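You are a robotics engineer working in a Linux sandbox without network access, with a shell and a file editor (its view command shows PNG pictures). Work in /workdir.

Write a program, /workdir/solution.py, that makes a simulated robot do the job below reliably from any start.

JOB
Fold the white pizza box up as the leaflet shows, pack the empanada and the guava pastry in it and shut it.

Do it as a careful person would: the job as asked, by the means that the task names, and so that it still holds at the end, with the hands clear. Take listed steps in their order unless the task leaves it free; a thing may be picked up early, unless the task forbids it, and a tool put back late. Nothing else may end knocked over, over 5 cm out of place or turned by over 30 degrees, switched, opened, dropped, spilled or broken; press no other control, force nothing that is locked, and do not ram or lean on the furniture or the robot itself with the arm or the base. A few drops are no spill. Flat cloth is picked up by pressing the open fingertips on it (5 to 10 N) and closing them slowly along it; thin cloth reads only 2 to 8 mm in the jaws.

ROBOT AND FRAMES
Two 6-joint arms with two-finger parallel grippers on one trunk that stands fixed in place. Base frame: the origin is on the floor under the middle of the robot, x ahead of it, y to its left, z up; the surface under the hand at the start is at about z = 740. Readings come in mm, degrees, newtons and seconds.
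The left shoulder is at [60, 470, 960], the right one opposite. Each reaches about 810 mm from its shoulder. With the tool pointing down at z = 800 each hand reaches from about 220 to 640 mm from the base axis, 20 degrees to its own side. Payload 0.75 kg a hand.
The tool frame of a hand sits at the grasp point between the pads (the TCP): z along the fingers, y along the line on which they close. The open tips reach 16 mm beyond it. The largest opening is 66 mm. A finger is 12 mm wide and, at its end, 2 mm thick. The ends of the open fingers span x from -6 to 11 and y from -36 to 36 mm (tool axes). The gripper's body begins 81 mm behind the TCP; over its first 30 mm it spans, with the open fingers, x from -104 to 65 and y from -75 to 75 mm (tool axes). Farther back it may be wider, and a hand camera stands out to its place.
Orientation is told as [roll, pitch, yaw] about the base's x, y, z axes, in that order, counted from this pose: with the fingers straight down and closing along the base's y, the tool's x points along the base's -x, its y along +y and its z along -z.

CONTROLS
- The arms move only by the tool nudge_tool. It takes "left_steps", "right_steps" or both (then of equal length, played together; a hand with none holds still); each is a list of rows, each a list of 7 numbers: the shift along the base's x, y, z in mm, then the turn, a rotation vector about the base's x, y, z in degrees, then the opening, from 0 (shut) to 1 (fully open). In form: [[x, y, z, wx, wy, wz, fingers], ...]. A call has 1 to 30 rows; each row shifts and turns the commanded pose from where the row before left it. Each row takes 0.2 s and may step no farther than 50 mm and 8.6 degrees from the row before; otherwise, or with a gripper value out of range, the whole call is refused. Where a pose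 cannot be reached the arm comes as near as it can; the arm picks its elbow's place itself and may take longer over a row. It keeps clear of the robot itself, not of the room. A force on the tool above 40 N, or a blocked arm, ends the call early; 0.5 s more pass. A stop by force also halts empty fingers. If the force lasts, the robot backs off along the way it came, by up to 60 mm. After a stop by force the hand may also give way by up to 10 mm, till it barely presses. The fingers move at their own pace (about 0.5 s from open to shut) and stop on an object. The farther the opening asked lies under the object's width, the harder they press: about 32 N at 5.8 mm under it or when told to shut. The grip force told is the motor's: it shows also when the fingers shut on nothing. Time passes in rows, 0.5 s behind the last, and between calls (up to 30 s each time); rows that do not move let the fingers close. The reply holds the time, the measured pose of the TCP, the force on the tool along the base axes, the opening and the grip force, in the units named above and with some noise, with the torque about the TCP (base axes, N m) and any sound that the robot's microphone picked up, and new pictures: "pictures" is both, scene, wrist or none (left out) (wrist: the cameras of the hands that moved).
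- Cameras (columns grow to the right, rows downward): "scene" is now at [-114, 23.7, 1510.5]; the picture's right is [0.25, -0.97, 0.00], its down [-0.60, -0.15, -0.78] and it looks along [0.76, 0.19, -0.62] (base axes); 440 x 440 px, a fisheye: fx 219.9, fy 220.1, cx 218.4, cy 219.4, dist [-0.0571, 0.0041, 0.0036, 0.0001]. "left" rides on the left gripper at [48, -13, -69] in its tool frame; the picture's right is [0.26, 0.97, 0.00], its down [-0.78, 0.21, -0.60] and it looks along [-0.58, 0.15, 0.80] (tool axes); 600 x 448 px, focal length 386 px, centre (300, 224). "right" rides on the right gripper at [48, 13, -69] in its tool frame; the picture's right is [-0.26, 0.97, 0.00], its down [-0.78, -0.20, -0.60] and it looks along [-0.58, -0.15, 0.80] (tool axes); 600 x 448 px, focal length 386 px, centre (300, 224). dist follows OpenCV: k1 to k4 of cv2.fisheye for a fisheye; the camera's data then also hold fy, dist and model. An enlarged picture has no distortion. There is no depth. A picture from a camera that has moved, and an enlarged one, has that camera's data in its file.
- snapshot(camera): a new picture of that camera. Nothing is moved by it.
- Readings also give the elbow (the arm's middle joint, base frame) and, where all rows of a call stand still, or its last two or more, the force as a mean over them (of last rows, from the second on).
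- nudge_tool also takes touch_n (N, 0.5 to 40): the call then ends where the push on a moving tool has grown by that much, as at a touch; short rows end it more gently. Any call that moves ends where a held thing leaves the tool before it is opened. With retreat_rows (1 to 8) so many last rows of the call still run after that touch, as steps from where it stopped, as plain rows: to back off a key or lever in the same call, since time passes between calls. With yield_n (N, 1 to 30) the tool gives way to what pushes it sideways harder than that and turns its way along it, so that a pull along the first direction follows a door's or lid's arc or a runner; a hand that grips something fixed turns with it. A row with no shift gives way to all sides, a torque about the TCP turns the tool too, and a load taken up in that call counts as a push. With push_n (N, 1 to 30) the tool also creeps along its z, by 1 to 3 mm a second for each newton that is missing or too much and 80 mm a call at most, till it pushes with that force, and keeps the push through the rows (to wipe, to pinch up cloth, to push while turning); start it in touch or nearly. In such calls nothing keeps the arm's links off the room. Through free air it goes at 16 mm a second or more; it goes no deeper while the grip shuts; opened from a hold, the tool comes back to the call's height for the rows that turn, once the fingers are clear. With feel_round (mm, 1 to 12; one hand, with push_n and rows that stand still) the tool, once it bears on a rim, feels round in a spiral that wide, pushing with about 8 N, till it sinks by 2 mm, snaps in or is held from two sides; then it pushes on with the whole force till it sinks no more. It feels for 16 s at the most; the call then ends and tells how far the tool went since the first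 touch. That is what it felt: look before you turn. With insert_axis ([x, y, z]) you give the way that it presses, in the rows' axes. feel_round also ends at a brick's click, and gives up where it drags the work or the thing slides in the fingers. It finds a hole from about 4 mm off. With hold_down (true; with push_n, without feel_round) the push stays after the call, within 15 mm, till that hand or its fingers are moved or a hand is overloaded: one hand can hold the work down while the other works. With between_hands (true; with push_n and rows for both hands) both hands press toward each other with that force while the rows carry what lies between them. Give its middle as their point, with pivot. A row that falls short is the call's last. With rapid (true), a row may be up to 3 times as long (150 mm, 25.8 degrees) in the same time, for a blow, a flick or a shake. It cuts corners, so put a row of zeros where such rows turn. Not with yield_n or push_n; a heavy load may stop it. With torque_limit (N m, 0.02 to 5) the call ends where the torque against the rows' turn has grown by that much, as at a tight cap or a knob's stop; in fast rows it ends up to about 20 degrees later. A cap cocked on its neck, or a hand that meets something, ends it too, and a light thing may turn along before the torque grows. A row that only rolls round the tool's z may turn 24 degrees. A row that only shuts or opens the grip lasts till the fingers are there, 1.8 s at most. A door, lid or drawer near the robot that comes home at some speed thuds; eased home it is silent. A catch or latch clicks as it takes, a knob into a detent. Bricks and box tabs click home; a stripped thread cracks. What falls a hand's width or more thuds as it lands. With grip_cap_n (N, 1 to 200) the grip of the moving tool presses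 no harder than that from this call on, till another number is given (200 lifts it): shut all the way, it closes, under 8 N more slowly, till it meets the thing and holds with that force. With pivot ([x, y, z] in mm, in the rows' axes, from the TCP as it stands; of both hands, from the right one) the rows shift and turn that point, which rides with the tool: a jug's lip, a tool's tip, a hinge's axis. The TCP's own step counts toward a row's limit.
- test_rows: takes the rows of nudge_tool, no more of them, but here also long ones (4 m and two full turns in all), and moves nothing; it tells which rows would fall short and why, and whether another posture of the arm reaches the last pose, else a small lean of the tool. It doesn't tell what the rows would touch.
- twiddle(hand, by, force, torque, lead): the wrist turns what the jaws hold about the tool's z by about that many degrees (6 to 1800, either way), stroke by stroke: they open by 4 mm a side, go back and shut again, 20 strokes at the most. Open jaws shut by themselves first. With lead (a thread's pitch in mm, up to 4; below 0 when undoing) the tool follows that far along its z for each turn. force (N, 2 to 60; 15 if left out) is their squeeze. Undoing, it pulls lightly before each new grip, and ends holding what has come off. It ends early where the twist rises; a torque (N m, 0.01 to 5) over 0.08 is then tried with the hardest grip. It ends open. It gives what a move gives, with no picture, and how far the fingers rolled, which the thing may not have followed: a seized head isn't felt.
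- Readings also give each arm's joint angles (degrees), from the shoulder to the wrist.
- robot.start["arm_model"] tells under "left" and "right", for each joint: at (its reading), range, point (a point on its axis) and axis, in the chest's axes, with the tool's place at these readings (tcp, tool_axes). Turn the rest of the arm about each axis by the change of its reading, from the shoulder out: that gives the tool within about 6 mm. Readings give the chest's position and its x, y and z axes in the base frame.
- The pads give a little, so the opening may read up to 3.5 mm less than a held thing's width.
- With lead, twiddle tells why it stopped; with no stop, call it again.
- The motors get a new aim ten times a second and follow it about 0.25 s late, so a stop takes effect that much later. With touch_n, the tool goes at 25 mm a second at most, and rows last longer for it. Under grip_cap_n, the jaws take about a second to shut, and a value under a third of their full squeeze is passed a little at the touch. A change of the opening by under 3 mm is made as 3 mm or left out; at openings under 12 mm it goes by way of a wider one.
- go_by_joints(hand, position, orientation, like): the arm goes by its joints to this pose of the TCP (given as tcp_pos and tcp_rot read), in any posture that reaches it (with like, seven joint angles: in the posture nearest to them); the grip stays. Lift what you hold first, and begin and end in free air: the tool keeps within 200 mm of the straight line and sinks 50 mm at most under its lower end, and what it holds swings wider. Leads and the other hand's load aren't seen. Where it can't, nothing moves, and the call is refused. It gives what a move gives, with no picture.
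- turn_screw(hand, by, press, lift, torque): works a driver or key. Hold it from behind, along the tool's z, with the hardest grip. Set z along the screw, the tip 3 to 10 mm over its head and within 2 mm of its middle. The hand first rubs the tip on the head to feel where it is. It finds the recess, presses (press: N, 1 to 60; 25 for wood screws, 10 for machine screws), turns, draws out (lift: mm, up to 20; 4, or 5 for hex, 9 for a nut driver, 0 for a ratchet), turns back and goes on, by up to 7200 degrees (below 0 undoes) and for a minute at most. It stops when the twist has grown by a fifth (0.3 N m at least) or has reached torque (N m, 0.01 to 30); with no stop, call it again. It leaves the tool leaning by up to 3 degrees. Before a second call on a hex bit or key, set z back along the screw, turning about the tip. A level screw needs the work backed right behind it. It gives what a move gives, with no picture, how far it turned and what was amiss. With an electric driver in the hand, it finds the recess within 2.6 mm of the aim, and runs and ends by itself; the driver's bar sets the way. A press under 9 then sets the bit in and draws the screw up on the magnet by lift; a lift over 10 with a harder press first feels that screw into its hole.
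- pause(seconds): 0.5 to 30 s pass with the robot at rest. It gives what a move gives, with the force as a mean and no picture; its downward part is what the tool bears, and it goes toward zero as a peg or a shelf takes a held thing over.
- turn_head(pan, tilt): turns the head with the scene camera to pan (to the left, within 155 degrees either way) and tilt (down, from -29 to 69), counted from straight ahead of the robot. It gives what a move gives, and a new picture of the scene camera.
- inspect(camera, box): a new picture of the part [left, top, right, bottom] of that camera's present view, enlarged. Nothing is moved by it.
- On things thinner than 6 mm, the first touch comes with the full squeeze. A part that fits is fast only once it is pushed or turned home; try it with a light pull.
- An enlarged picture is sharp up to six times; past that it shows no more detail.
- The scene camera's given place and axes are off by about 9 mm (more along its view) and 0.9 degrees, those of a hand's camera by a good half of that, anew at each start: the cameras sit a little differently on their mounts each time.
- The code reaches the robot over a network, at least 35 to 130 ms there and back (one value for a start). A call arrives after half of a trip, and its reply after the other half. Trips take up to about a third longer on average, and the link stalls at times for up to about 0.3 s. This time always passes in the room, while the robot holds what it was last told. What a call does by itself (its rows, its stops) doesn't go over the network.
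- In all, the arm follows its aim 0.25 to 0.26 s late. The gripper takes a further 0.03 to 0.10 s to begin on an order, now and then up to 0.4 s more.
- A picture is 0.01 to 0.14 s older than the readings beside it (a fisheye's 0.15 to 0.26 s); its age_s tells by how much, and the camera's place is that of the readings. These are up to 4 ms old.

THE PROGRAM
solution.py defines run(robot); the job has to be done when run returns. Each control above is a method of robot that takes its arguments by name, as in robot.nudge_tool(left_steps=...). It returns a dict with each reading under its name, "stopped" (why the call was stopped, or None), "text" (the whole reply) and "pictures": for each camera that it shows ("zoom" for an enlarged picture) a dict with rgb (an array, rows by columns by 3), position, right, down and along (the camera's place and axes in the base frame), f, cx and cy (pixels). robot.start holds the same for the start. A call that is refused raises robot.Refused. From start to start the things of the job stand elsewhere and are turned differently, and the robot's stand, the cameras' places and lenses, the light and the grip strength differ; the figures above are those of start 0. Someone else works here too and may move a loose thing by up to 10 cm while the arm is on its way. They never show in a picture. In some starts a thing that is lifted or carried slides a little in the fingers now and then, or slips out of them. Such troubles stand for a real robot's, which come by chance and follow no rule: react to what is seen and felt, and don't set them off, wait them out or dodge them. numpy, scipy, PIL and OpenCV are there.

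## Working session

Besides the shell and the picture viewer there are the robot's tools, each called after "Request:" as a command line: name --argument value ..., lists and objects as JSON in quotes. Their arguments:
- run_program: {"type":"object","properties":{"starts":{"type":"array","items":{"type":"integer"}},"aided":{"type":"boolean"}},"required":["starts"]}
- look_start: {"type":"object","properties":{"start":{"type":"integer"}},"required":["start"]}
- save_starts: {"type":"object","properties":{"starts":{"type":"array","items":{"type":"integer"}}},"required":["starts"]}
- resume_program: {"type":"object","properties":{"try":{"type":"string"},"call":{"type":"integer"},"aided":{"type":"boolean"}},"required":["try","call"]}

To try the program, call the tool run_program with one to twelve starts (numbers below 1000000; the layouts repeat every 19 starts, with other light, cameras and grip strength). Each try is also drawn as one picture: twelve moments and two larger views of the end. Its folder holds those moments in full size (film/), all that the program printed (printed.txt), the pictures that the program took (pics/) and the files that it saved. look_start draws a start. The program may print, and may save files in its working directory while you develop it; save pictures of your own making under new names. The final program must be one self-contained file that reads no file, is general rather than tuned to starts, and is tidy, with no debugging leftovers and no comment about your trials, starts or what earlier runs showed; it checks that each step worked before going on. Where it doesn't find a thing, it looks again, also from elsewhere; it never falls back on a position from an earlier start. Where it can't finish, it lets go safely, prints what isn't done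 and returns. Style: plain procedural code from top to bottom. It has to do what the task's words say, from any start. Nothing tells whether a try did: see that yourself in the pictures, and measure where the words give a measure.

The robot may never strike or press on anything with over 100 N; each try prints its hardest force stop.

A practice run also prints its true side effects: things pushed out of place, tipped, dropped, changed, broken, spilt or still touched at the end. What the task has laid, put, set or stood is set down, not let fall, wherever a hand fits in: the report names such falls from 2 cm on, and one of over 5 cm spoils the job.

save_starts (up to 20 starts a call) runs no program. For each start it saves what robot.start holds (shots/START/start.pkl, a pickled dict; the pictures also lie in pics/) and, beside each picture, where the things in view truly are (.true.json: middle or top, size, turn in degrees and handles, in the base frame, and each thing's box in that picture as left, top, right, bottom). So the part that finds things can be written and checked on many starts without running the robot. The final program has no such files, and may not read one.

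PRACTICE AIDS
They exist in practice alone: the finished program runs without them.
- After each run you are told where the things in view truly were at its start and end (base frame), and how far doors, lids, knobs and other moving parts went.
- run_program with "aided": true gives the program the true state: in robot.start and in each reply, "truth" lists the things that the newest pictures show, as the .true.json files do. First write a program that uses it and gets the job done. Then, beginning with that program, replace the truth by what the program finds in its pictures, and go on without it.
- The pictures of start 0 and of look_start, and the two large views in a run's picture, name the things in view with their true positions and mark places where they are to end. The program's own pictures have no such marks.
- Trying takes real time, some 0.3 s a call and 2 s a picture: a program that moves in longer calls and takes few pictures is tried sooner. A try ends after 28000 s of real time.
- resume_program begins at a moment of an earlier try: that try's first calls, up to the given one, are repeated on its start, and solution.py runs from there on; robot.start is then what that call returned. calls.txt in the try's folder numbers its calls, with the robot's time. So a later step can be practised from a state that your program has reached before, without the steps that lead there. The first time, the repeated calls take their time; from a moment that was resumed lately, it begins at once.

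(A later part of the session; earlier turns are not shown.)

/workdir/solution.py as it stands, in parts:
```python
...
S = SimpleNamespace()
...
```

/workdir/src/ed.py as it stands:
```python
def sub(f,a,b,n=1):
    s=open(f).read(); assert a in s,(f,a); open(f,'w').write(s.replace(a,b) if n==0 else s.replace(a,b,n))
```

View /tmp/a.png

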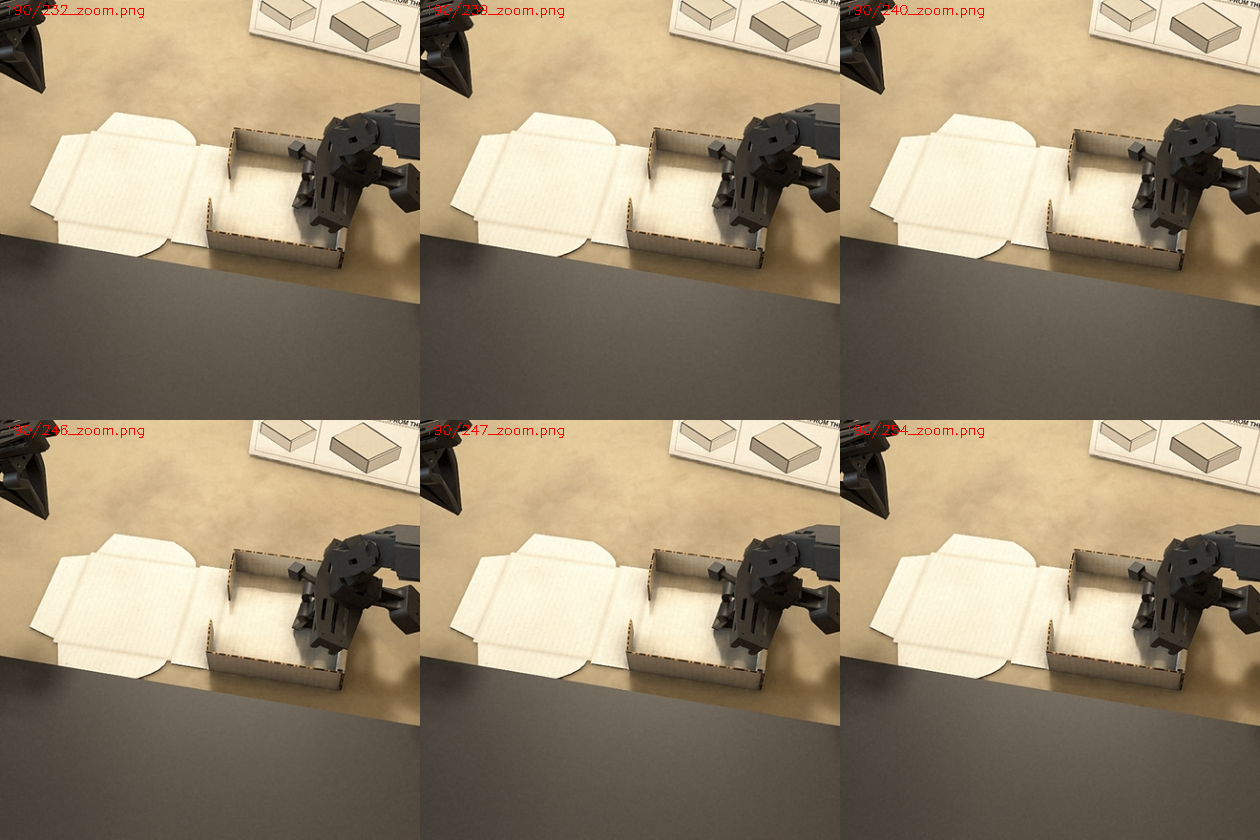

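```bash
cd /workdir/src; grep -n "def crease_back_ear" -A40 e_job.py; grep -n "attempt" e_job.py | head -40; cmp /workdir/solution.py /workdir/bak/clean_1050.py && echo same
```

```text
294:def crease_back_ear(side):
295-    """Presses a back ear well over, so that it stays square to its wall and the back wall can close on it."""
296-    name='back ear',side
297-    hold_floor()
298-    arc=ear_arc(side,1,tilted(3 if side==FAR else -5,-22)); start=min(25,S.fold[name]-32)
299-    hurry(left=[raised('left',70),arc(start,95,42),arc(start,45,42)])
300-    go(left=[arc(a) for a in(50,75,95,110,122)],step=14,rest=2)
301-    wait(7)
302-    go(left=[arc(95),arc(65),arc(45),arc(45,95)])
303-    step_back('left'); look({name:92})
304-    return S.fold[name]>84
305-def lid_frame(wall,bend):
306-    """A point on the lid's crease and the lid's axes, when the back wall and the lid are folded by these angles."""
307-    return np.array([0,86.3,CARD/2])+rx(wall)@[0,47.7,0],rx(wall+bend)
308-def gripping(frame,crease,out,angle,inset,slant,opening,back,flip):
309-    """A grip on a panel that is folded by an angle round a crease of the lid; `out` points to its edge when flat."""
310-    origin,A=frame; out=np.array(out,float); line=np.cross(out,[0,0,1]); panel=A@turn(line*angle); c,s=cos_sin(slant)
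311-    z=-(out*c+abs(line)*s); y=np.array([0,0,-flip])
312-    return at(origin+A@crease+panel@(out*inset-z*back),S.axes@panel@np.c_[np.cross(y,z),y,z],opening)
313-def flap_grip(wall,bend,angle=0,opening=0,back=0): return gripping(lid_frame(wall,bend),[0,162,0],[0,1,0],angle,14,0,opening,back,1)
314-def loosen_lid():
315-    """Bends the flat lid up so that it stays clear of the table: a closing finger pushes on the flap's edge."""
316-    if lid_height()>25: return True
317-    hold_floor()
318-    place,outward=blade(90,0,0)
319-    touch_down(place,342); arm=S.arm['left']; grip=.6-.04*S.attempt
320-    stay('left'); arm.heading*=0
321-    go(left=arm.goal._replace(grip=grip,point=place(0,0,grip=grip).point),rest=3,grip_cap_n=15)
322-    arc=curve(place,tip('left')@outward-200.5)
323-    go(left=[arc(a,r,force+S.attempt,lean=lean,grip=grip) for a,r,force,lean in((1,200,6,6),(4,200,6,6),(10,199.5,6,8),(18,199,6,12),(27,198,5,16),(36,197,4,20),(44,197,3,26))],step=14,rest=5)
324-    go(left=[arc(30,200,lean=28,grip=grip),arc(16,204,lean=35,grip=grip),place(352,25,lean=45,grip=grip)],step=20,grip_cap_n=200)
325-    hurry(left=place(352,110,lean=45)); look({'lid':12})
326-    return lid_height()>14
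327-def raise_back():
328-    """Takes the lid by its flap and raises the back wall with it."""
329-    hold_floor()
330-    wall,bend,height=S.fold['back'],S.fold['lid'],lid_height()
331-    if height<75:
332-        place,_=blade(90,0,0); low=max(5,height-30); wall,bend=4,34
333-        hurry(left=[raised('left',110),place(352,110,lean=45),place(352,low+15,lean=45)])
334-        go(left=[place(346,low,lean=50),place(312,low,lean=52),place(308,low+18,lean=56),flap_grip(4,30,0,1)],step=14,swing=8)
71:    for attempt in range(6):
74:        if not feet or max(np.hypot(*miss[:2])/8,abs(miss[2])/3)<slack+attempt/6: return
112:    force=15+S.attempt; give=.4*force; edge,length=129,47.5
113:    level=touch_down(place,edge+9); down=-1.5-S.attempt
156:    go(right=[arc(a) for a in(-25,0,20,50,75,95,112,124-4*side+3*S.attempt)],step=14,rest=2)
160:    return S.fold[name]>81-4*S.attempt
267:    for attempt in range(4):
277:    return (S.clicked or S.attempt>1) and is_rolled()
319:    touch_down(place,342); arm=S.arm['left']; grip=.6-.04*S.attempt
323:    go(left=[arc(a,r,force+S.attempt,lean=lean,grip=grip) for a,r,force,lean in((1,200,6,6),(4,200,6,6),(10,199.5,6,8),(18,199,6,12),(27,198,5,16),(36,197,4,20),(44,197,3,26))],step=14,rest=5)
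356:    go(left=[grip(a,0) for a in np.linspace(start,160+2*S.attempt,8)[1:]],swing=8,rest=2)
420:    for attempt in range(3):
431:    if inside<.85-.04*S.attempt or about>.6+.06*S.attempt: raise Hitch(f'the {name} has been moved')
445:    if S.attempt>1: food=S.packed|food
447:    if S.attempt>1 and is_packed(name,food[name]):
475:    if S.attempt and is_shut(): return True
476:    if S.attempt and (S.fold['flap']<63 or S.fold['lid']>42) and not fold_flap(): return False
523:        for attempt in range(3):
534:    for S.attempt in range(7 if step is pack else 4):
536:            if S.attempt and step is not get_ready: look(S.fold); slide(S.place,3)
same
```

```bash
cd /workdir/src; cat > /tmp/x.py <<'E'
from ed import sub
sub('e_job.py',"for a in(50,75,95,110,122)],step=14,rest=2)","for a in(50,75,95,110,123.5-1.5*side+4*S.attempt)],step=14,rest=2)")
sub('e_job.py',"    return S.fold[name]>84\n","    return S.fold[name]>84-2*S.attempt\n")
E
PYTHONPATH=.:$PYTHONPATH python3 /tmp/x.py; grep -n "NEAR *=\|FAR *=\|NEAR,FAR\|FAR,NEAR" *.py | head; python3 final.py /workdir/solution.py; diff /workdir/solution.py /workdir/bak/clean_1050.py; cp /workdir/solution.py /workdir/bak/clean_1120.py; cp -r /workdir/src /workdir/bak/src_1120; wc /workdir/solution.py
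```

```text
b_model.py:13:NEAR,FAR=-1,1
b_model.py:14:for side in(NEAR,FAR):
d_track.py:4:FOLD_GROUPS=[['front','ridge']]+[[(part,side)] for part in('wall','front ear','back ear') for side in(NEAR,FAR)]+[['back','lid'],[('wing',NEAR)],[('wing',FAR)],['flap']]
1892 lines; []
1492c1492
<     go(left=[arc(a) for a in (50, 75, 95, 110, 123.5 - 1.5 * side + 4 * S.attempt)], step=14, rest=2)
---
>     go(left=[arc(a) for a in (50, 75, 95, 110, 122)], step=14, rest=2)
1497c1497
<     return S.fold[name] > 84 - 2 * S.attempt
---
>     return S.fold[name] > 84
 1891 11395 85770 /workdir/solution.py
```

Request:
run_program --starts '[196,197,198,199,200,201,202,203,204,205,206,207]'

```text
start 196: the program ran to its end; ended at 647 s after 288 calls; force stops 0; side effects: none; picture: runs/121_start196/film.png
truly, at the start (base frame, mm): white pizza box middle [354.0, 127.0, 741.0], turned 26.0 degrees; empanada middle [369.0, -212.0, 755.0], turned -63.0 degrees; white pizza box inside top [354.0, 128.0, 743.0], turned 26.0 degrees; guava pastry middle [462.0, -176.0, 755.0], turned -73.0 degrees; white pizza box left side middle [259.0, 80.0, 741.0], turned to 0.0 degrees (shut 90.0, open 0.0); white pizza box left front ear middle [309.0, -21.0, 741.0], turned to -0.0 degrees (shut 90.0, open 0.0); small baking sheet middle [415.0, -194.0, 744.0], turned -69.0 degrees; white pizza box front wall middle [403.0, 27.0, 741.0], turned to -0.0 degrees (shut 90.0, open 0.0); white pizza box left back ear middle [211.0, 179.0, 741.0], turned to 0.0 degrees (shut 90.0, open 0.0); white pizza box wall top middle [415.0, 3.0, 741.0], turned to -0.0 degrees (shut 90.0, open 0.0); white pizza box back wall middle [306.0, 226.0, 741.0], turned to -0.0 degrees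 (shut 90.0, open 0.0); white pizza box inner wall middle [427.0, -22.0, 741.0], turned to 0.0 degrees (shut 90.0, open 0.0); white pizza box right side middle [449.0, 173.0, 741.0], turned to 0.0 degrees (shut 90.0, open 0.0); white pizza box right front ear middle [499.0, 72.0, 741.0], turned to -0.0 degrees (shut 90.0, open 0.0); white pizza box right back ear middle [401.0, 272.0, 741.0], turned to 0.0 degrees (shut 90.0, open 0.0); white pizza box left lid wing middle [172.0, 282.0, 741.0], turned to 0.0 degrees (shut 90.0, open 0.0)
truly, at the end (base frame, mm): white pizza box middle [322.0, 75.0, 741.0], turned -2.0 degrees; white pizza box inside top [322.0, 76.0, 743.0], turned -2.0 degrees; guava pastry middle [353.0, 73.0, 754.0], turned -92.0 degrees; small baking sheet middle [427.0, -187.0, 744.0], turned -69.0 degrees; white pizza box back wall middle [325.0, 162.0, 766.0], turned to 87.5 degrees (shut 90.0, open 0.0); white pizza box right back ear middle [380.0, 156.0, 766.0], turned to 89.8 degrees (shut 90.0, open 0.0); white pizza box left back ear middle [271.0, 160.0, 766.0], turned to 89.8 degrees (shut 90.0, open 0.0); white pizza box lid middle [323.0, 82.0, 787.0], turned to 93.9 degrees (shut 90.0, open 0.0); white pizza box right lid wing middle [400.0, 77.0, 769.0], turned to 87.8 degrees (shut 90.0, open 0.0); white pizza box left lid wing middle [245.0, 82.0, 769.0], turned to 88.8 degrees (shut 90.0, open 0.0); white pizza box right side middle [404.0, 72.0, 766.0], turned to 89.6 degrees (shut 90.0, open 0.0); white pizza box left side middle [241.0, 77.0, 766.0], turned to 89.6 degrees (shut 90.0, open 0.0); sauce lid middle [430.0, 702.0, 754.0], turned -90.0 degrees; white pizza box wall top middle [320.0, -9.0, 790.0], turned to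 80.8 degrees (shut 90.0, open 0.0); white pizza box front wall middle [320.0, -12.0, 766.0], turned to 89.5 degrees (shut 90.0, open 0.0); white pizza box right front ear middle [372.0, -10.0, 766.0], turned to 89.6 degrees (shut 90.0, open 0.0)
truly, parts that move: white pizza box left side turns from 90 (shut) to 0 (open) degrees: 0 at the start, 0 to 146.1 on the way, 89.6 at the end; white pizza box left front ear turns from 90 (shut) to 0 (open) degrees: -0 at the start, -27.7 to 147 on the way, 89.6 at the end; white pizza box front wall turns from 90 (shut) to 0 (open) degrees: -0 at the start, -0.2 to 90.8 on the way, 89.5 at the end; white pizza box left back ear turns from 90 (shut) to 0 (open) degrees: 0 at the start, -27.7 to 154.3 on the way, 89.8 at the end; white pizza box wall top turns from 90 (shut) to 0 (open) degrees: -0 at the start, -0 to 98.7 on the way, 80.8 at the end; white pizza box back wall turns from 90 (shut) to 0 (open) degrees: -0 at the start, -0.4 to 90.5 on the way, 87.5 at the end; white pizza box inner wall turns from 90 (shut) to 0 (open) degrees: 0 at the start, 0 to 107.6 on the way, 98.2 at the end; white pizza box right side turns from 90 (shut) to 0 (open) degrees: 0 at the start, 0 to 141.1 on the way, 89.6 at the end
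The box is folded, packed and shut.

start 197: the program ran to its end; ended at 639 s after 300 calls; force stops 0; side effects: none; picture: runs/121_start197/film.png
truly, at the start (base frame, mm): white pizza box middle [339.0, 181.0, 741.0], turned -19.0 degrees; empanada middle [492.0, -68.0, 755.0], turned 139.0 degrees; white pizza box inside top [339.0, 183.0, 743.0], turned -19.0 degrees; guava pastry middle [418.0, -136.0, 755.0], turned 129.0 degrees; white pizza box back wall middle [375.0, 286.0, 741.0], turned to -0.0 degrees (shut 90.0, open 0.0); white pizza box right back ear middle [474.0, 251.0, 741.0], turned to 0.0 degrees (shut 90.0, open 0.0); white pizza box lid middle [409.0, 386.0, 741.0], turned to 0.0 degrees (shut 90.0, open 0.0); white pizza box right lid wing middle [501.0, 357.0, 741.0], turned to 0.0 degrees (shut 90.0, open 0.0); white pizza box right side middle [439.0, 147.0, 741.0], turned to 0.0 degrees (shut 90.0, open 0.0); white pizza box left back ear middle [275.0, 320.0, 741.0], turned to 0.0 degrees (shut 90.0, open 0.0); white pizza box left lid wing middle [320.0, 420.0, 741.0], turned to 0.0 degrees (shut 90.0, open 0.0); white pizza box lid flap middle [442.0, 481.0, 741.0], turned to 0.0 degrees (shut 90.0, open 0.0); pizza box leaflet middle [710.0, 271.0, 873.0], turned -90.0 degrees; white pizza box left side middle [239.0, 216.0, 741.0], turned to 0.0 degrees (shut 90.0, open 0.0); white pizza box front wall middle [303.0, 77.0, 741.0], turned to -0.0 degrees (shut 90.0, open 0.0); white pizza box right front ear middle [402.0, 41.0, 741.0], turned to -0.0 degrees (shut 90.0, open 0.0)
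truly, at the end (base frame, mm): white pizza box middle [331.0, 63.0, 741.0], turned -3.0 degrees; empanada middle [364.0, 61.0, 754.0], turned 89.0 degrees; white pizza box inside top [331.0, 65.0, 743.0], turned -3.0 degrees; guava pastry middle [299.0, 66.0, 754.0], turned 88.0 degrees; white pizza box back wall middle [335.0, 151.0, 766.0], turned to 87.3 degrees (shut 90.0, open 0.0); white pizza box left back ear middle [280.0, 150.0, 766.0], turned to 89.4 degrees (shut 90.0, open 0.0); white pizza box right back ear middle [390.0, 144.0, 766.0], turned to 89.4 degrees (shut 90.0, open 0.0); white pizza box lid middle [331.0, 71.0, 791.0], turned to 91.9 degrees (shut 90.0, open 0.0); small baking sheet middle [455.0, -102.0, 744.0], turned 132.0 degrees; white pizza box left lid wing middle [253.0, 71.0, 772.0], turned to 87.8 degrees (shut 90.0, open 0.0); white pizza box right lid wing middle [408.0, 63.0, 772.0], turned to 88.5 degrees (shut 90.0, open 0.0); white pizza box left side middle [249.0, 67.0, 766.0], turned to 89.4 degrees (shut 90.0, open 0.0); white pizza box right side middle [412.0, 59.0, 766.0], turned to 89.5 degrees (shut 90.0, open 0.0); white pizza box wall top middle [327.0, -20.0, 790.0], turned to 80.0 degrees (shut 90.0, open 0.0); white pizza box front wall middle [326.0, -23.0, 766.0], turned to 89.5 degrees (shut 90.0, open 0.0); white pizza box right front ear middle [379.0, -23.0, 766.0], turned to 89.6 degrees (shut 90.0, open 0.0)
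truly, parts that move: white pizza box back wall turns from 90 (shut) to 0 (open) degrees: -0 at the start, -0.2 to 90.6 on the way, 87.3 at the end; white pizza box right back ear turns from 90 (shut) to 0 (open) degrees: 0 at the start, -12 to 156.1 on the way, 89.4 at the end; white pizza box lid turns from 90 (shut) to 0 (open) degrees: 0 at the start, -0.2 to 94.1 on the way, 91.9 at the end; white pizza box right lid wing turns from 90 (shut) to 0 (open) degrees: 0 at the start, 0 to 149.8 on the way, 88.5 at the end; white pizza box right side turns from 90 (shut) to 0 (open) degrees: 0 at the start, 0 to 140.3 on the way, 89.5 at the end; white pizza box left back ear turns from 90 (shut) to 0 (open) degrees: 0 at the start, -27.9 to 148.2 on the way, 89.4 at the end; white pizza box left lid wing turns from 90 (shut) to 0 (open) degrees: 0 at the start, 0 to 148.6 on the way, 87.8 at the end; white pizza box lid flap turns from 90 (shut) to 0 (open) degrees: 0 at the start, -13 to 125.6 on the way, 87.6 at the end
The box is folded, packed and shut.

start 198: the program ran to its end; ended at 662 s after 300 calls; force stops 0; side effects: none; picture: runs/121_start198/film.png
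truly, at the start (base frame, mm): white pizza box middle [331.0, 32.0, 741.0], turned -17.0 degrees; empanada middle [445.0, -243.0, 755.0], turned 108.0 degrees; white pizza box inside top [332.0, 33.0, 743.0], turned -17.0 degrees; guava pastry middle [348.0, -264.0, 755.0], turned 98.0 degrees; white pizza box right side middle [432.0, 1.0, 741.0], turned to 0.0 degrees (shut 90.0, open 0.0); white pizza box back wall middle [363.0, 138.0, 741.0], turned to -0.0 degrees (shut 90.0, open 0.0); white pizza box left side middle [230.0, 62.0, 741.0], turned to 0.0 degrees (shut 90.0, open 0.0); white pizza box front wall middle [299.0, -74.0, 741.0], turned to -0.0 degrees (shut 90.0, open 0.0); white pizza box right back ear middle [464.0, 107.0, 741.0], turned to 0.0 degrees (shut 90.0, open 0.0); white pizza box wall top middle [291.0, -101.0, 741.0], turned to -0.0 degrees (shut 90.0, open 0.0); white pizza box right front ear middle [400.0, -107.0, 741.0], turned to -0.0 degrees (shut 90.0, open 0.0); white pizza box left back ear middle [262.0, 168.0, 741.0], turned to 0.0 degrees (shut 90.0, open 0.0); small baking sheet middle [397.0, -253.0, 744.0], turned 102.0 degrees; white pizza box inner wall middle [283.0, -126.0, 741.0], turned to 0.0 degrees (shut 90.0, open 0.0); white pizza box lid middle [394.0, 239.0, 741.0], turned to 0.0 degrees (shut 90.0, open 0.0); white pizza box right lid wing middle [486.0, 214.0, 741.0], turned to 0.0 degrees (shut 90.0, open 0.0)
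truly, at the end (base frame, mm): white pizza box middle [328.0, 71.0, 741.0], turned 0.0 degrees; empanada middle [359.0, 71.0, 754.0], turned 90.0 degrees; white pizza box inside top [328.0, 73.0, 743.0], turned 0.0 degrees; small baking sheet middle [405.0, -250.0, 744.0], turned 102.0 degrees; white pizza box back wall middle [328.0, 159.0, 766.0], turned to 87.4 degrees (shut 90.0, open 0.0); white pizza box right back ear middle [383.0, 155.0, 766.0], turned to 89.4 degrees (shut 90.0, open 0.0); white pizza box left back ear middle [273.0, 155.0, 766.0], turned to 89.4 degrees (shut 90.0, open 0.0); sauce lid middle [430.0, 652.0, 754.0], turned -90.0 degrees; white pizza box lid middle [328.0, 78.0, 788.0], turned to 93.7 degrees (shut 90.0, open 0.0); white pizza box right lid wing middle [406.0, 76.0, 769.0], turned to 88.8 degrees (shut 90.0, open 0.0); white pizza box left lid wing middle [251.0, 75.0, 769.0], turned to 88.3 degrees (shut 90.0, open 0.0); white pizza box right side middle [410.0, 72.0, 766.0], turned to 89.6 degrees (shut 90.0, open 0.0); white pizza box left side middle [247.0, 71.0, 766.0], turned to 89.6 degrees (shut 90.0, open 0.0); drying board middle [435.0, 690.0, 751.0], turned -90.0 degrees; white pizza box wall top middle [329.0, -12.0, 790.0], turned to 81.1 degrees (shut 90.0, open 0.0); pot divider middle [485.0, 690.0, 766.0], turned -90.0 degrees
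truly, parts that move: white pizza box right side turns from 90 (shut) to 0 (open) degrees: 0 at the start, 0 to 140.8 on the way, 89.6 at the end; white pizza box back wall turns from 90 (shut) to 0 (open) degrees: -0 at the start, -0.8 to 90.5 on the way, 87.4 at the end; white pizza box left side turns from 90 (shut) to 0 (open) degrees: 0 at the start, 0 to 145.4 on the way, 89.6 at the end; white pizza box front wall turns from 90 (shut) to 0 (open) degrees: -0 at the start, -0.1 to 90.4 on the way, 89.5 at the end; white pizza box right back ear turns from 90 (shut) to 0 (open) degrees: 0 at the start, -13.1 to 153.4 on the way, 89.4 at the end; white pizza box wall top turns from 90 (shut) to 0 (open) degrees: -0 at the start, -0 to 98 on the way, 81.1 at the end; white pizza box right front ear turns from 90 (shut) to 0 (open) degrees: -0 at the start, -13.1 to 142.2 on the way, 89.7 at the end; white pizza box left back ear turns from 90 (shut) to 0 (open) degrees: 0 at the start, -25.8 to 148.3 on the way, 89.4 at the end
The box is folded, packed and shut.

start 199: the program ran to its end; ended at 661 s after 310 calls; force stops 0; side effects: none; picture: runs/121_start199/film.png
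truly, at the start (base frame, mm): white pizza box middle [366.0, 150.0, 741.0], turned -13.0 degrees; empanada middle [306.0, -184.0, 755.0], turned -84.0 degrees; white pizza box inside top [367.0, 152.0, 743.0], turned -13.0 degrees; guava pastry middle [406.0, -183.0, 755.0], turned -94.0 degrees; white pizza box right side middle [469.0, 127.0, 741.0], turned to 0.0 degrees (shut 90.0, open 0.0); white pizza box back wall middle [391.0, 258.0, 741.0], turned to -0.0 degrees (shut 90.0, open 0.0); white pizza box left side middle [263.0, 174.0, 741.0], turned to 0.0 degrees (shut 90.0, open 0.0); white pizza box right back ear middle [494.0, 235.0, 741.0], turned to 0.0 degrees (shut 90.0, open 0.0); white pizza box front wall middle [342.0, 42.0, 741.0], turned to -0.0 degrees (shut 90.0, open 0.0); small baking sheet middle [356.0, -184.0, 744.0], turned -90.0 degrees; white pizza box left back ear middle [288.0, 281.0, 741.0], turned to 0.0 degrees (shut 90.0, open 0.0); white pizza box wall top middle [336.0, 16.0, 741.0], turned to -0.0 degrees (shut 90.0, open 0.0); white pizza box right front ear middle [444.0, 17.0, 741.0], turned to -0.0 degrees (shut 90.0, open 0.0); white pizza box left front ear middle [239.0, 64.0, 741.0], turned to -0.0 degrees (shut 90.0, open 0.0); white pizza box inner wall middle [330.0, -11.0, 741.0], turned to 0.0 degrees (shut 90.0, open 0.0); white pizza box lid middle [414.0, 361.0, 741.0], turned to 0.0 degrees (shut 90.0, open 0.0)
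truly, at the end (base frame, mm): white pizza box middle [328.0, 56.0, 741.0], turned -2.0 degrees; white pizza box inside top [328.0, 57.0, 743.0], turned -2.0 degrees; guava pastry middle [359.0, 53.0, 754.0], turned -92.0 degrees; small baking sheet middle [358.0, -183.0, 744.0], turned -90.0 degrees; white pizza box back wall middle [331.0, 143.0, 766.0], turned to 88.6 degrees (shut 90.0, open 0.0); white pizza box right back ear middle [385.0, 137.0, 766.0], turned to 91.0 degrees (shut 90.0, open 0.0); white pizza box left back ear middle [276.0, 141.0, 766.0], turned to 89.5 degrees (shut 90.0, open 0.0); white pizza box lid middle [328.0, 62.0, 786.0], turned to 93.7 degrees (shut 90.0, open 0.0); white pizza box wall top middle [325.0, -28.0, 790.0], turned to 80.1 degrees (shut 90.0, open 0.0); white pizza box right lid wing middle [406.0, 57.0, 768.0], turned to 88.6 degrees (shut 90.0, open 0.0); white pizza box left lid wing middle [250.0, 62.0, 768.0], turned to 87.8 degrees (shut 90.0, open 0.0); white pizza box front wall middle [325.0, -31.0, 766.0], turned to 89.5 degrees (shut 90.0, open 0.0); white pizza box right side middle [410.0, 53.0, 766.0], turned to 89.6 degrees (shut 90.0, open 0.0); white pizza box left side middle [246.0, 58.0, 766.0], turned to 89.6 degrees (shut 90.0, open 0.0); white pizza box right front ear middle [378.0, -29.0, 766.0], turned to 89.6 degrees (shut 90.0, open 0.0); sauce lid middle [430.0, 702.0, 754.0], turned -90.0 degrees
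truly, parts that move: white pizza box right side turns from 90 (shut) to 0 (open) degrees: 0 at the start, 0 to 138.8 on the way, 89.6 at the end; white pizza box back wall turns from 90 (shut) to 0 (open) degrees: -0 at the start, -0.6 to 90.6 on the way, 88.6 at the end; white pizza box left side turns from 90 (shut) to 0 (open) degrees: 0 at the start, 0 to 147.1 on the way, 89.6 at the end; white pizza box right back ear turns from 90 (shut) to 0 (open) degrees: 0 at the start, -8.9 to 156.2 on the way, 91 at the end; white pizza box front wall turns from 90 (shut) to 0 (open) degrees: -0 at the start, -0.1 to 90.5 on the way, 89.5 at the end; white pizza box left back ear turns from 90 (shut) to 0 (open) degrees: 0 at the start, -29.4 to 149.5 on the way, 89.5 at the end; white pizza box wall top turns from 90 (shut) to 0 (open) degrees: -0 at the start, -0 to 97.5 on the way, 80.1 at the end; white pizza box right front ear turns from 90 (shut) to 0 (open) degrees: -0 at the start, -9 to 140.9 on the way, 89.6 at the end
The box is folded, packed and shut.

start 200: the program ran to its end; ended at 646 s after 291 calls; force stops 0; side effects: none; picture: runs/121_start200/film.png
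truly, at the start (base frame, mm): white pizza box middle [367.0, 1.0, 741.0], turned 6.0 degrees; empanada middle [392.0, -307.0, 755.0], turned 102.0 degrees; white pizza box inside top [367.0, 3.0, 743.0], turned 6.0 degrees; guava pastry middle [292.0, -318.0, 755.0], turned 92.0 degrees; white pizza box left side middle [262.0, -11.0, 741.0], turned to 0.0 degrees (shut 90.0, open 0.0); white pizza box left back ear middle [250.0, 99.0, 741.0], turned to 0.0 degrees (shut 90.0, open 0.0); white pizza box left front ear middle [275.0, -123.0, 741.0], turned to -0.0 degrees (shut 90.0, open 0.0); white pizza box back wall middle [355.0, 111.0, 741.0], turned to -0.0 degrees (shut 90.0, open 0.0); small baking sheet middle [342.0, -313.0, 744.0], turned 96.0 degrees; white pizza box front wall middle [380.0, -109.0, 741.0], turned to -0.0 degrees (shut 90.0, open 0.0); white pizza box wall top middle [383.0, -136.0, 741.0], turned to -0.0 degrees (shut 90.0, open 0.0); white pizza box right side middle [472.0, 13.0, 741.0], turned to 0.0 degrees (shut 90.0, open 0.0); white pizza box inner wall middle [386.0, -163.0, 741.0], turned to 0.0 degrees (shut 90.0, open 0.0); white pizza box right back ear middle [460.0, 122.0, 741.0], turned to 0.0 degrees (shut 90.0, open 0.0); white pizza box left lid wing middle [248.0, 208.0, 741.0], turned to 0.0 degrees (shut 90.0, open 0.0); white pizza box right front ear middle [485.0, -99.0, 741.0], turned to -0.0 degrees (shut 90.0, open 0.0)
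truly, at the end (base frame, mm): white pizza box middle [329.0, 73.0, 741.0], turned 0.0 degrees; white pizza box inside top [329.0, 75.0, 743.0], turned 0.0 degrees; small baking sheet middle [346.0, -311.0, 744.0], turned 96.0 degrees; white pizza box back wall middle [328.0, 161.0, 766.0], turned to 87.4 degrees (shut 90.0, open 0.0); white pizza box right back ear middle [383.0, 157.0, 766.0], turned to 89.4 degrees (shut 90.0, open 0.0); sauce lid middle [380.0, 602.0, 754.0], turned -90.0 degrees; white pizza box left back ear middle [274.0, 156.0, 766.0], turned to 89.4 degrees (shut 90.0, open 0.0); pot divider middle [435.0, 640.0, 766.0], turned -90.0 degrees; drying board middle [385.0, 640.0, 751.0], turned -90.0 degrees; white pizza box lid middle [329.0, 80.0, 788.0], turned to 93.7 degrees (shut 90.0, open 0.0); sauce tub middle [380.0, 678.0, 763.0], turned -90.0 degrees; white pizza box right lid wing middle [406.0, 78.0, 769.0], turned to 88.8 degrees (shut 90.0, open 0.0); white pizza box left lid wing middle [251.0, 77.0, 769.0], turned to 87.8 degrees (shut 90.0, open 0.0); white pizza box right side middle [410.0, 74.0, 766.0], turned to 89.6 degrees (shut 90.0, open 0.0); carrier lid middle [205.0, 660.0, 748.0], turned -90.0 degrees; white pizza box left side middle [247.0, 73.0, 766.0], turned to 89.6 degrees (shut 90.0, open 0.0)
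truly, parts that move: white pizza box left side turns from 90 (shut) to 0 (open) degrees: 0 at the start, 0 to 147.7 on the way, 89.6 at the end; white pizza box left back ear turns from 90 (shut) to 0 (open) degrees: 0 at the start, -32.2 to 146.8 on the way, 89.4 at the end; white pizza box left front ear turns from 90 (shut) to 0 (open) degrees: -0 at the start, -32.3 to 148.8 on the way, 89.6 at the end; white pizza box back wall turns from 90 (shut) to 0 (open) degrees: -0 at the start, -0.5 to 90.5 on the way, 87.4 at the end; white pizza box front wall turns from 90 (shut) to 0 (open) degrees: -0 at the start, -0.2 to 90.6 on the way, 89.5 at the end; white pizza box wall top turns from 90 (shut) to 0 (open) degrees: -0 at the start, -0 to 98.5 on the way, 81.4 at the end; white pizza box right side turns from 90 (shut) to 0 (open) degrees: 0 at the start, 0 to 142.2 on the way, 89.6 at the end; white pizza box inner wall turns from 90 (shut) to 0 (open) degrees: 0 at the start, 0 to 109.4 on the way, 97.6 at the end
The box is folded, packed and shut.

start 201: the program ran to its end; ended at 643 s after 295 calls; force stops 0; side effects: none; picture: runs/121_start201/film.png
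truly, at the start (base frame, mm): white pizza box middle [260.0, 144.0, 741.0], turned -3.0 degrees; empanada middle [298.0, -145.0, 755.0], turned -84.0 degrees; white pizza box inside top [260.0, 145.0, 743.0], turned -3.0 degrees; guava pastry middle [398.0, -146.0, 755.0], turned -94.0 degrees; white pizza box right side middle [366.0, 139.0, 741.0], turned to 0.0 degrees (shut 90.0, open 0.0); white pizza box right back ear middle [370.0, 249.0, 741.0], turned to 0.0 degrees (shut 90.0, open 0.0); small baking sheet middle [348.0, -146.0, 744.0], turned -90.0 degrees; white pizza box back wall middle [265.0, 254.0, 741.0], turned to -0.0 degrees (shut 90.0, open 0.0); white pizza box right front ear middle [360.0, 26.0, 741.0], turned to -0.0 degrees (shut 90.0, open 0.0); white pizza box front wall middle [255.0, 33.0, 741.0], turned to -0.0 degrees (shut 90.0, open 0.0); white pizza box inner wall middle [253.0, -21.0, 741.0], turned to 0.0 degrees (shut 90.0, open 0.0); pizza box leaflet middle [613.0, 124.0, 873.0], turned -87.0 degrees; white pizza box right lid wing middle [365.0, 358.0, 741.0], turned to 0.0 degrees (shut 90.0, open 0.0); white pizza box lid middle [270.0, 360.0, 741.0], turned to 0.0 degrees (shut 90.0, open 0.0); white pizza box lid flap middle [274.0, 460.0, 741.0], turned to 0.0 degrees (shut 90.0, open 0.0)
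truly, at the end (base frame, mm): white pizza box middle [330.0, 75.0, 741.0], turned 3.0 degrees; white pizza box inside top [330.0, 76.0, 743.0], turned 3.0 degrees; guava pastry middle [362.0, 75.0, 754.0], turned -88.0 degrees; white pizza box back wall middle [325.0, 162.0, 766.0], turned to 88.0 degrees (shut 90.0, open 0.0); white pizza box right back ear middle [380.0, 161.0, 766.0], turned to 89.4 degrees (shut 90.0, open 0.0); small baking sheet middle [363.0, -140.0, 744.0], turned -91.0 degrees; white pizza box left back ear middle [271.0, 155.0, 766.0], turned to 90.3 degrees (shut 90.0, open 0.0); white pizza box lid middle [330.0, 81.0, 787.0], turned to 93.4 degrees (shut 90.0, open 0.0); white pizza box right lid wing middle [408.0, 83.0, 769.0], turned to 87.8 degrees (shut 90.0, open 0.0); white pizza box right side middle [412.0, 79.0, 766.0], turned to 89.6 degrees (shut 90.0, open 0.0); white pizza box left lid wing middle [253.0, 74.0, 769.0], turned to 89.3 degrees (shut 90.0, open 0.0); white pizza box left side middle [249.0, 70.0, 766.0], turned to 89.6 degrees (shut 90.0, open 0.0); white pizza box wall top middle [335.0, -9.0, 789.0], turned to 91.4 degrees (shut 90.0, open 0.0); white pizza box front wall middle [335.0, -12.0, 766.0], turned to 89.4 degrees (shut 90.0, open 0.0); white pizza box left front ear middle [282.0, -11.0, 766.0], turned to 89.6 degrees (shut 90.0, open 0.0); pizza box leaflet middle [622.0, 119.0, 873.0], turned -89.0 degrees
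truly, parts that move: white pizza box right side turns from 90 (shut) to 0 (open) degrees: 0 at the start, 0 to 142.1 on the way, 89.6 at the end; white pizza box right back ear turns from 90 (shut) to 0 (open) degrees: 0 at the start, -16.6 to 148.7 on the way, 89.4 at the end; white pizza box back wall turns from 90 (shut) to 0 (open) degrees: -0 at the start, -0.3 to 90.6 on the way, 88 at the end; white pizza box right front ear turns from 90 (shut) to 0 (open) degrees: -0 at the start, -16.6 to 142.7 on the way, 89.6 at the end; white pizza box front wall turns from 90 (shut) to 0 (open) degrees: -0 at the start, -0.2 to 90.7 on the way, 89.4 at the end; white pizza box inner wall turns from 90 (shut) to 0 (open) degrees: 0 at the start, 0 to 107.8 on the way, 87.7 at the end; white pizza box right lid wing turns from 90 (shut) to 0 (open) degrees: 0 at the start, 0 to 147.5 on the way, 87.8 at the end; white pizza box lid turns from 90 (shut) to 0 (open) degrees: 0 at the start, -0.3 to 93.4 on the way, 93.4 at the end
The box is folded, packed and shut.

start 202: the program ran to its end; ended at 632 s after 290 calls; force stops 0; side effects: none; picture: runs/121_start202/film.png
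truly, at the start (base frame, mm): white pizza box middle [401.0, 3.0, 741.0], turned -3.0 degrees; empanada middle [391.0, -322.0, 755.0], turned -77.0 degrees; white pizza box inside top [401.0, 4.0, 743.0], turned -3.0 degrees; guava pastry middle [490.0, -311.0, 755.0], turned -87.0 degrees; white pizza box left side middle [295.0, 9.0, 741.0], turned to 0.0 degrees (shut 90.0, open 0.0); small baking sheet middle [441.0, -317.0, 744.0], turned -83.0 degrees; white pizza box left back ear middle [302.0, 119.0, 741.0], turned to 0.0 degrees (shut 90.0, open 0.0); white pizza box back wall middle [407.0, 113.0, 741.0], turned to -0.0 degrees (shut 90.0, open 0.0); white pizza box front wall middle [394.0, -108.0, 741.0], turned to -0.0 degrees (shut 90.0, open 0.0); white pizza box left front ear middle [289.0, -104.0, 741.0], turned to -0.0 degrees (shut 90.0, open 0.0); white pizza box right side middle [506.0, -4.0, 741.0], turned to 0.0 degrees (shut 90.0, open 0.0); white pizza box wall top middle [393.0, -135.0, 741.0], turned to -0.0 degrees (shut 90.0, open 0.0); white pizza box right back ear middle [513.0, 106.0, 741.0], turned to 0.0 degrees (shut 90.0, open 0.0); white pizza box lid middle [413.0, 218.0, 741.0], turned to 0.0 degrees (shut 90.0, open 0.0); white pizza box left lid wing middle [318.0, 227.0, 741.0], turned to 0.0 degrees (shut 90.0, open 0.0); white pizza box inner wall middle [391.0, -162.0, 741.0], turned to 0.0 degrees (shut 90.0, open 0.0)
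truly, at the end (base frame, mm): white pizza box middle [331.0, 81.0, 741.0], turned 2.0 degrees; white pizza box inside top [331.0, 83.0, 743.0], turned 2.0 degrees; guava pastry middle [363.0, 82.0, 754.0], turned -89.0 degrees; small baking sheet middle [457.0, -312.0, 744.0], turned -83.0 degrees; white pizza box back wall middle [327.0, 169.0, 766.0], turned to 87.4 degrees (shut 90.0, open 0.0); white pizza box right back ear middle [382.0, 167.0, 766.0], turned to 89.4 degrees (shut 90.0, open 0.0); white pizza box left back ear middle [273.0, 163.0, 766.0], turned to 89.4 degrees (shut 90.0, open 0.0); white pizza box lid middle [330.0, 88.0, 787.0], turned to 94.0 degrees (shut 90.0, open 0.0); carrier lid middle [305.0, 660.0, 748.0], turned -90.0 degrees; white pizza box right lid wing middle [408.0, 89.0, 769.0], turned to 87.9 degrees (shut 90.0, open 0.0); white pizza box right side middle [412.0, 84.0, 766.0], turned to 89.6 degrees (shut 90.0, open 0.0); drying board middle [485.0, 640.0, 751.0], turned -90.0 degrees; white pizza box left lid wing middle [253.0, 83.0, 769.0], turned to 88.6 degrees (shut 90.0, open 0.0); white pizza box left side middle [249.0, 78.0, 766.0], turned to 89.6 degrees (shut 90.0, open 0.0); sauce tub middle [480.0, 678.0, 763.0], turned -90.0 degrees; white pizza box wall top middle [334.0, -2.0, 790.0], turned to 89.6 degrees (shut 90.0, open 0.0)
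truly, parts that move: white pizza box left side turns from 90 (shut) to 0 (open) degrees: 0 at the start, 0 to 146.1 on the way, 89.6 at the end; white pizza box left back ear turns from 90 (shut) to 0 (open) degrees: 0 at the start, -27.6 to 152.3 on the way, 89.4 at the end; white pizza box back wall turns from 90 (shut) to 0 (open) degrees: -0 at the start, -0.7 to 90.6 on the way, 87.4 at the end; white pizza box front wall turns from 90 (shut) to 0 (open) degrees: -0 at the start, -0.1 to 90.6 on the way, 89.4 at the end; white pizza box left front ear turns from 90 (shut) to 0 (open) degrees: -0 at the start, -27.7 to 144.6 on the way, 89.6 at the end; white pizza box right side turns from 90 (shut) to 0 (open) degrees: 0 at the start, 0 to 141.7 on the way, 89.6 at the end; white pizza box wall top turns from 90 (shut) to 0 (open) degrees: -0 at the start, -0 to 97.2 on the way, 89.6 at the end; white pizza box right back ear turns from 90 (shut) to 0 (open) degrees: 0 at the start, -14.8 to 152.6 on the way, 89.4 at the end
The box is folded, packed and shut.

start 203: the program ran to its end; ended at 642 s after 291 calls; force stops 0; side effects: none; picture: runs/121_start203/film.png
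truly, at the start (base frame, mm): white pizza box middle [297.0, 134.0, 741.0], turned 18.0 degrees; empanada middle [475.0, -210.0, 755.0], turned -72.0 degrees; white pizza box inside top [297.0, 136.0, 743.0], turned 18.0 degrees; guava pastry middle [573.0, -189.0, 755.0], turned -82.0 degrees; white pizza box right side middle [398.0, 166.0, 741.0], turned to 0.0 degrees (shut 90.0, open 0.0); white pizza box inner wall middle [348.0, -23.0, 741.0], turned to 0.0 degrees (shut 90.0, open 0.0); white pizza box front wall middle [331.0, 29.0, 741.0], turned to -0.0 degrees (shut 90.0, open 0.0); white pizza box back wall middle [263.0, 239.0, 741.0], turned to -0.0 degrees (shut 90.0, open 0.0); white pizza box wall top middle [340.0, 2.0, 741.0], turned to -0.0 degrees (shut 90.0, open 0.0); white pizza box left side middle [197.0, 102.0, 741.0], turned to 0.0 degrees (shut 90.0, open 0.0); white pizza box right front ear middle [432.0, 59.0, 741.0], turned to -0.0 degrees (shut 90.0, open 0.0); white pizza box right back ear middle [364.0, 271.0, 741.0], turned to 0.0 degrees (shut 90.0, open 0.0); white pizza box left front ear middle [231.0, -5.0, 741.0], turned to -0.0 degrees (shut 90.0, open 0.0); small baking sheet middle [524.0, -199.0, 744.0], turned -78.0 degrees; white pizza box lid middle [231.0, 340.0, 741.0], turned to -0.0 degrees (shut 90.0, open 0.0); white pizza box right lid wing middle [321.0, 372.0, 741.0], turned to 0.0 degrees (shut 90.0, open 0.0)
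truly, at the end (base frame, mm): white pizza box middle [316.0, 78.0, 741.0], turned -4.0 degrees; empanada middle [286.0, 82.0, 754.0], turned -93.0 degrees; white pizza box inside top [316.0, 80.0, 743.0], turned -4.0 degrees; white pizza box back wall middle [321.0, 165.0, 766.0], turned to 87.4 degrees (shut 90.0, open 0.0); white pizza box left back ear middle [266.0, 165.0, 766.0], turned to 89.4 degrees (shut 90.0, open 0.0); white pizza box right back ear middle [376.0, 158.0, 766.0], turned to 89.4 degrees (shut 90.0, open 0.0); small baking sheet middle [532.0, -196.0, 744.0], turned -78.0 degrees; white pizza box lid middle [316.0, 85.0, 788.0], turned to 93.3 degrees (shut 90.0, open 0.0); white pizza box left lid wing middle [238.0, 87.0, 770.0], turned to 88.1 degrees (shut 90.0, open 0.0); white pizza box right lid wing middle [393.0, 77.0, 770.0], turned to 89.1 degrees (shut 90.0, open 0.0); white pizza box left side middle [234.0, 83.0, 766.0], turned to 89.6 degrees (shut 90.0, open 0.0); white pizza box right side middle [397.0, 73.0, 766.0], turned to 89.6 degrees (shut 90.0, open 0.0); white pizza box wall top middle [310.0, -5.0, 790.0], turned to 81.8 degrees (shut 90.0, open 0.0); sauce lid middle [430.0, 702.0, 754.0], turned -90.0 degrees; white pizza box front wall middle [310.0, -9.0, 766.0], turned to 89.5 degrees (shut 90.0, open 0.0); white pizza box right front ear middle [363.0, -9.0, 766.0], turned to 89.6 degrees (shut 90.0, open 0.0)
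truly, parts that move: white pizza box right side turns from 90 (shut) to 0 (open) degrees: 0 at the start, 0 to 142.2 on the way, 89.6 at the end; white pizza box inner wall turns from 90 (shut) to 0 (open) degrees: 0 at the start, 0 to 110.8 on the way, 97.3 at the end; white pizza box front wall turns from 90 (shut) to 0 (open) degrees: -0 at the start, -0.1 to 90.4 on the way, 89.5 at the end; white pizza box back wall turns from 90 (shut) to 0 (open) degrees: -0 at the start, -0.9 to 90.6 on the way, 87.4 at the end; white pizza box wall top turns from 90 (shut) to 0 (open) degrees: -0 at the start, -0 to 97.8 on the way, 81.8 at the end; white pizza box left side turns from 90 (shut) to 0 (open) degrees: 0 at the start, 0 to 148.6 on the way, 89.6 at the end; white pizza box right front ear turns from 90 (shut) to 0 (open) degrees: -0 at the start, -16.9 to 140.5 on the way, 89.6 at the end; white pizza box right back ear turns from 90 (shut) to 0 (open) degrees: 0 at the start, -16.9 to 154.5 on the way, 89.4 at the end
The box is folded, packed and shut.

start 204: the program ran to its end; ended at 645 s after 296 calls; force stops 0; side effects: none; picture: runs/121_start204/film.png
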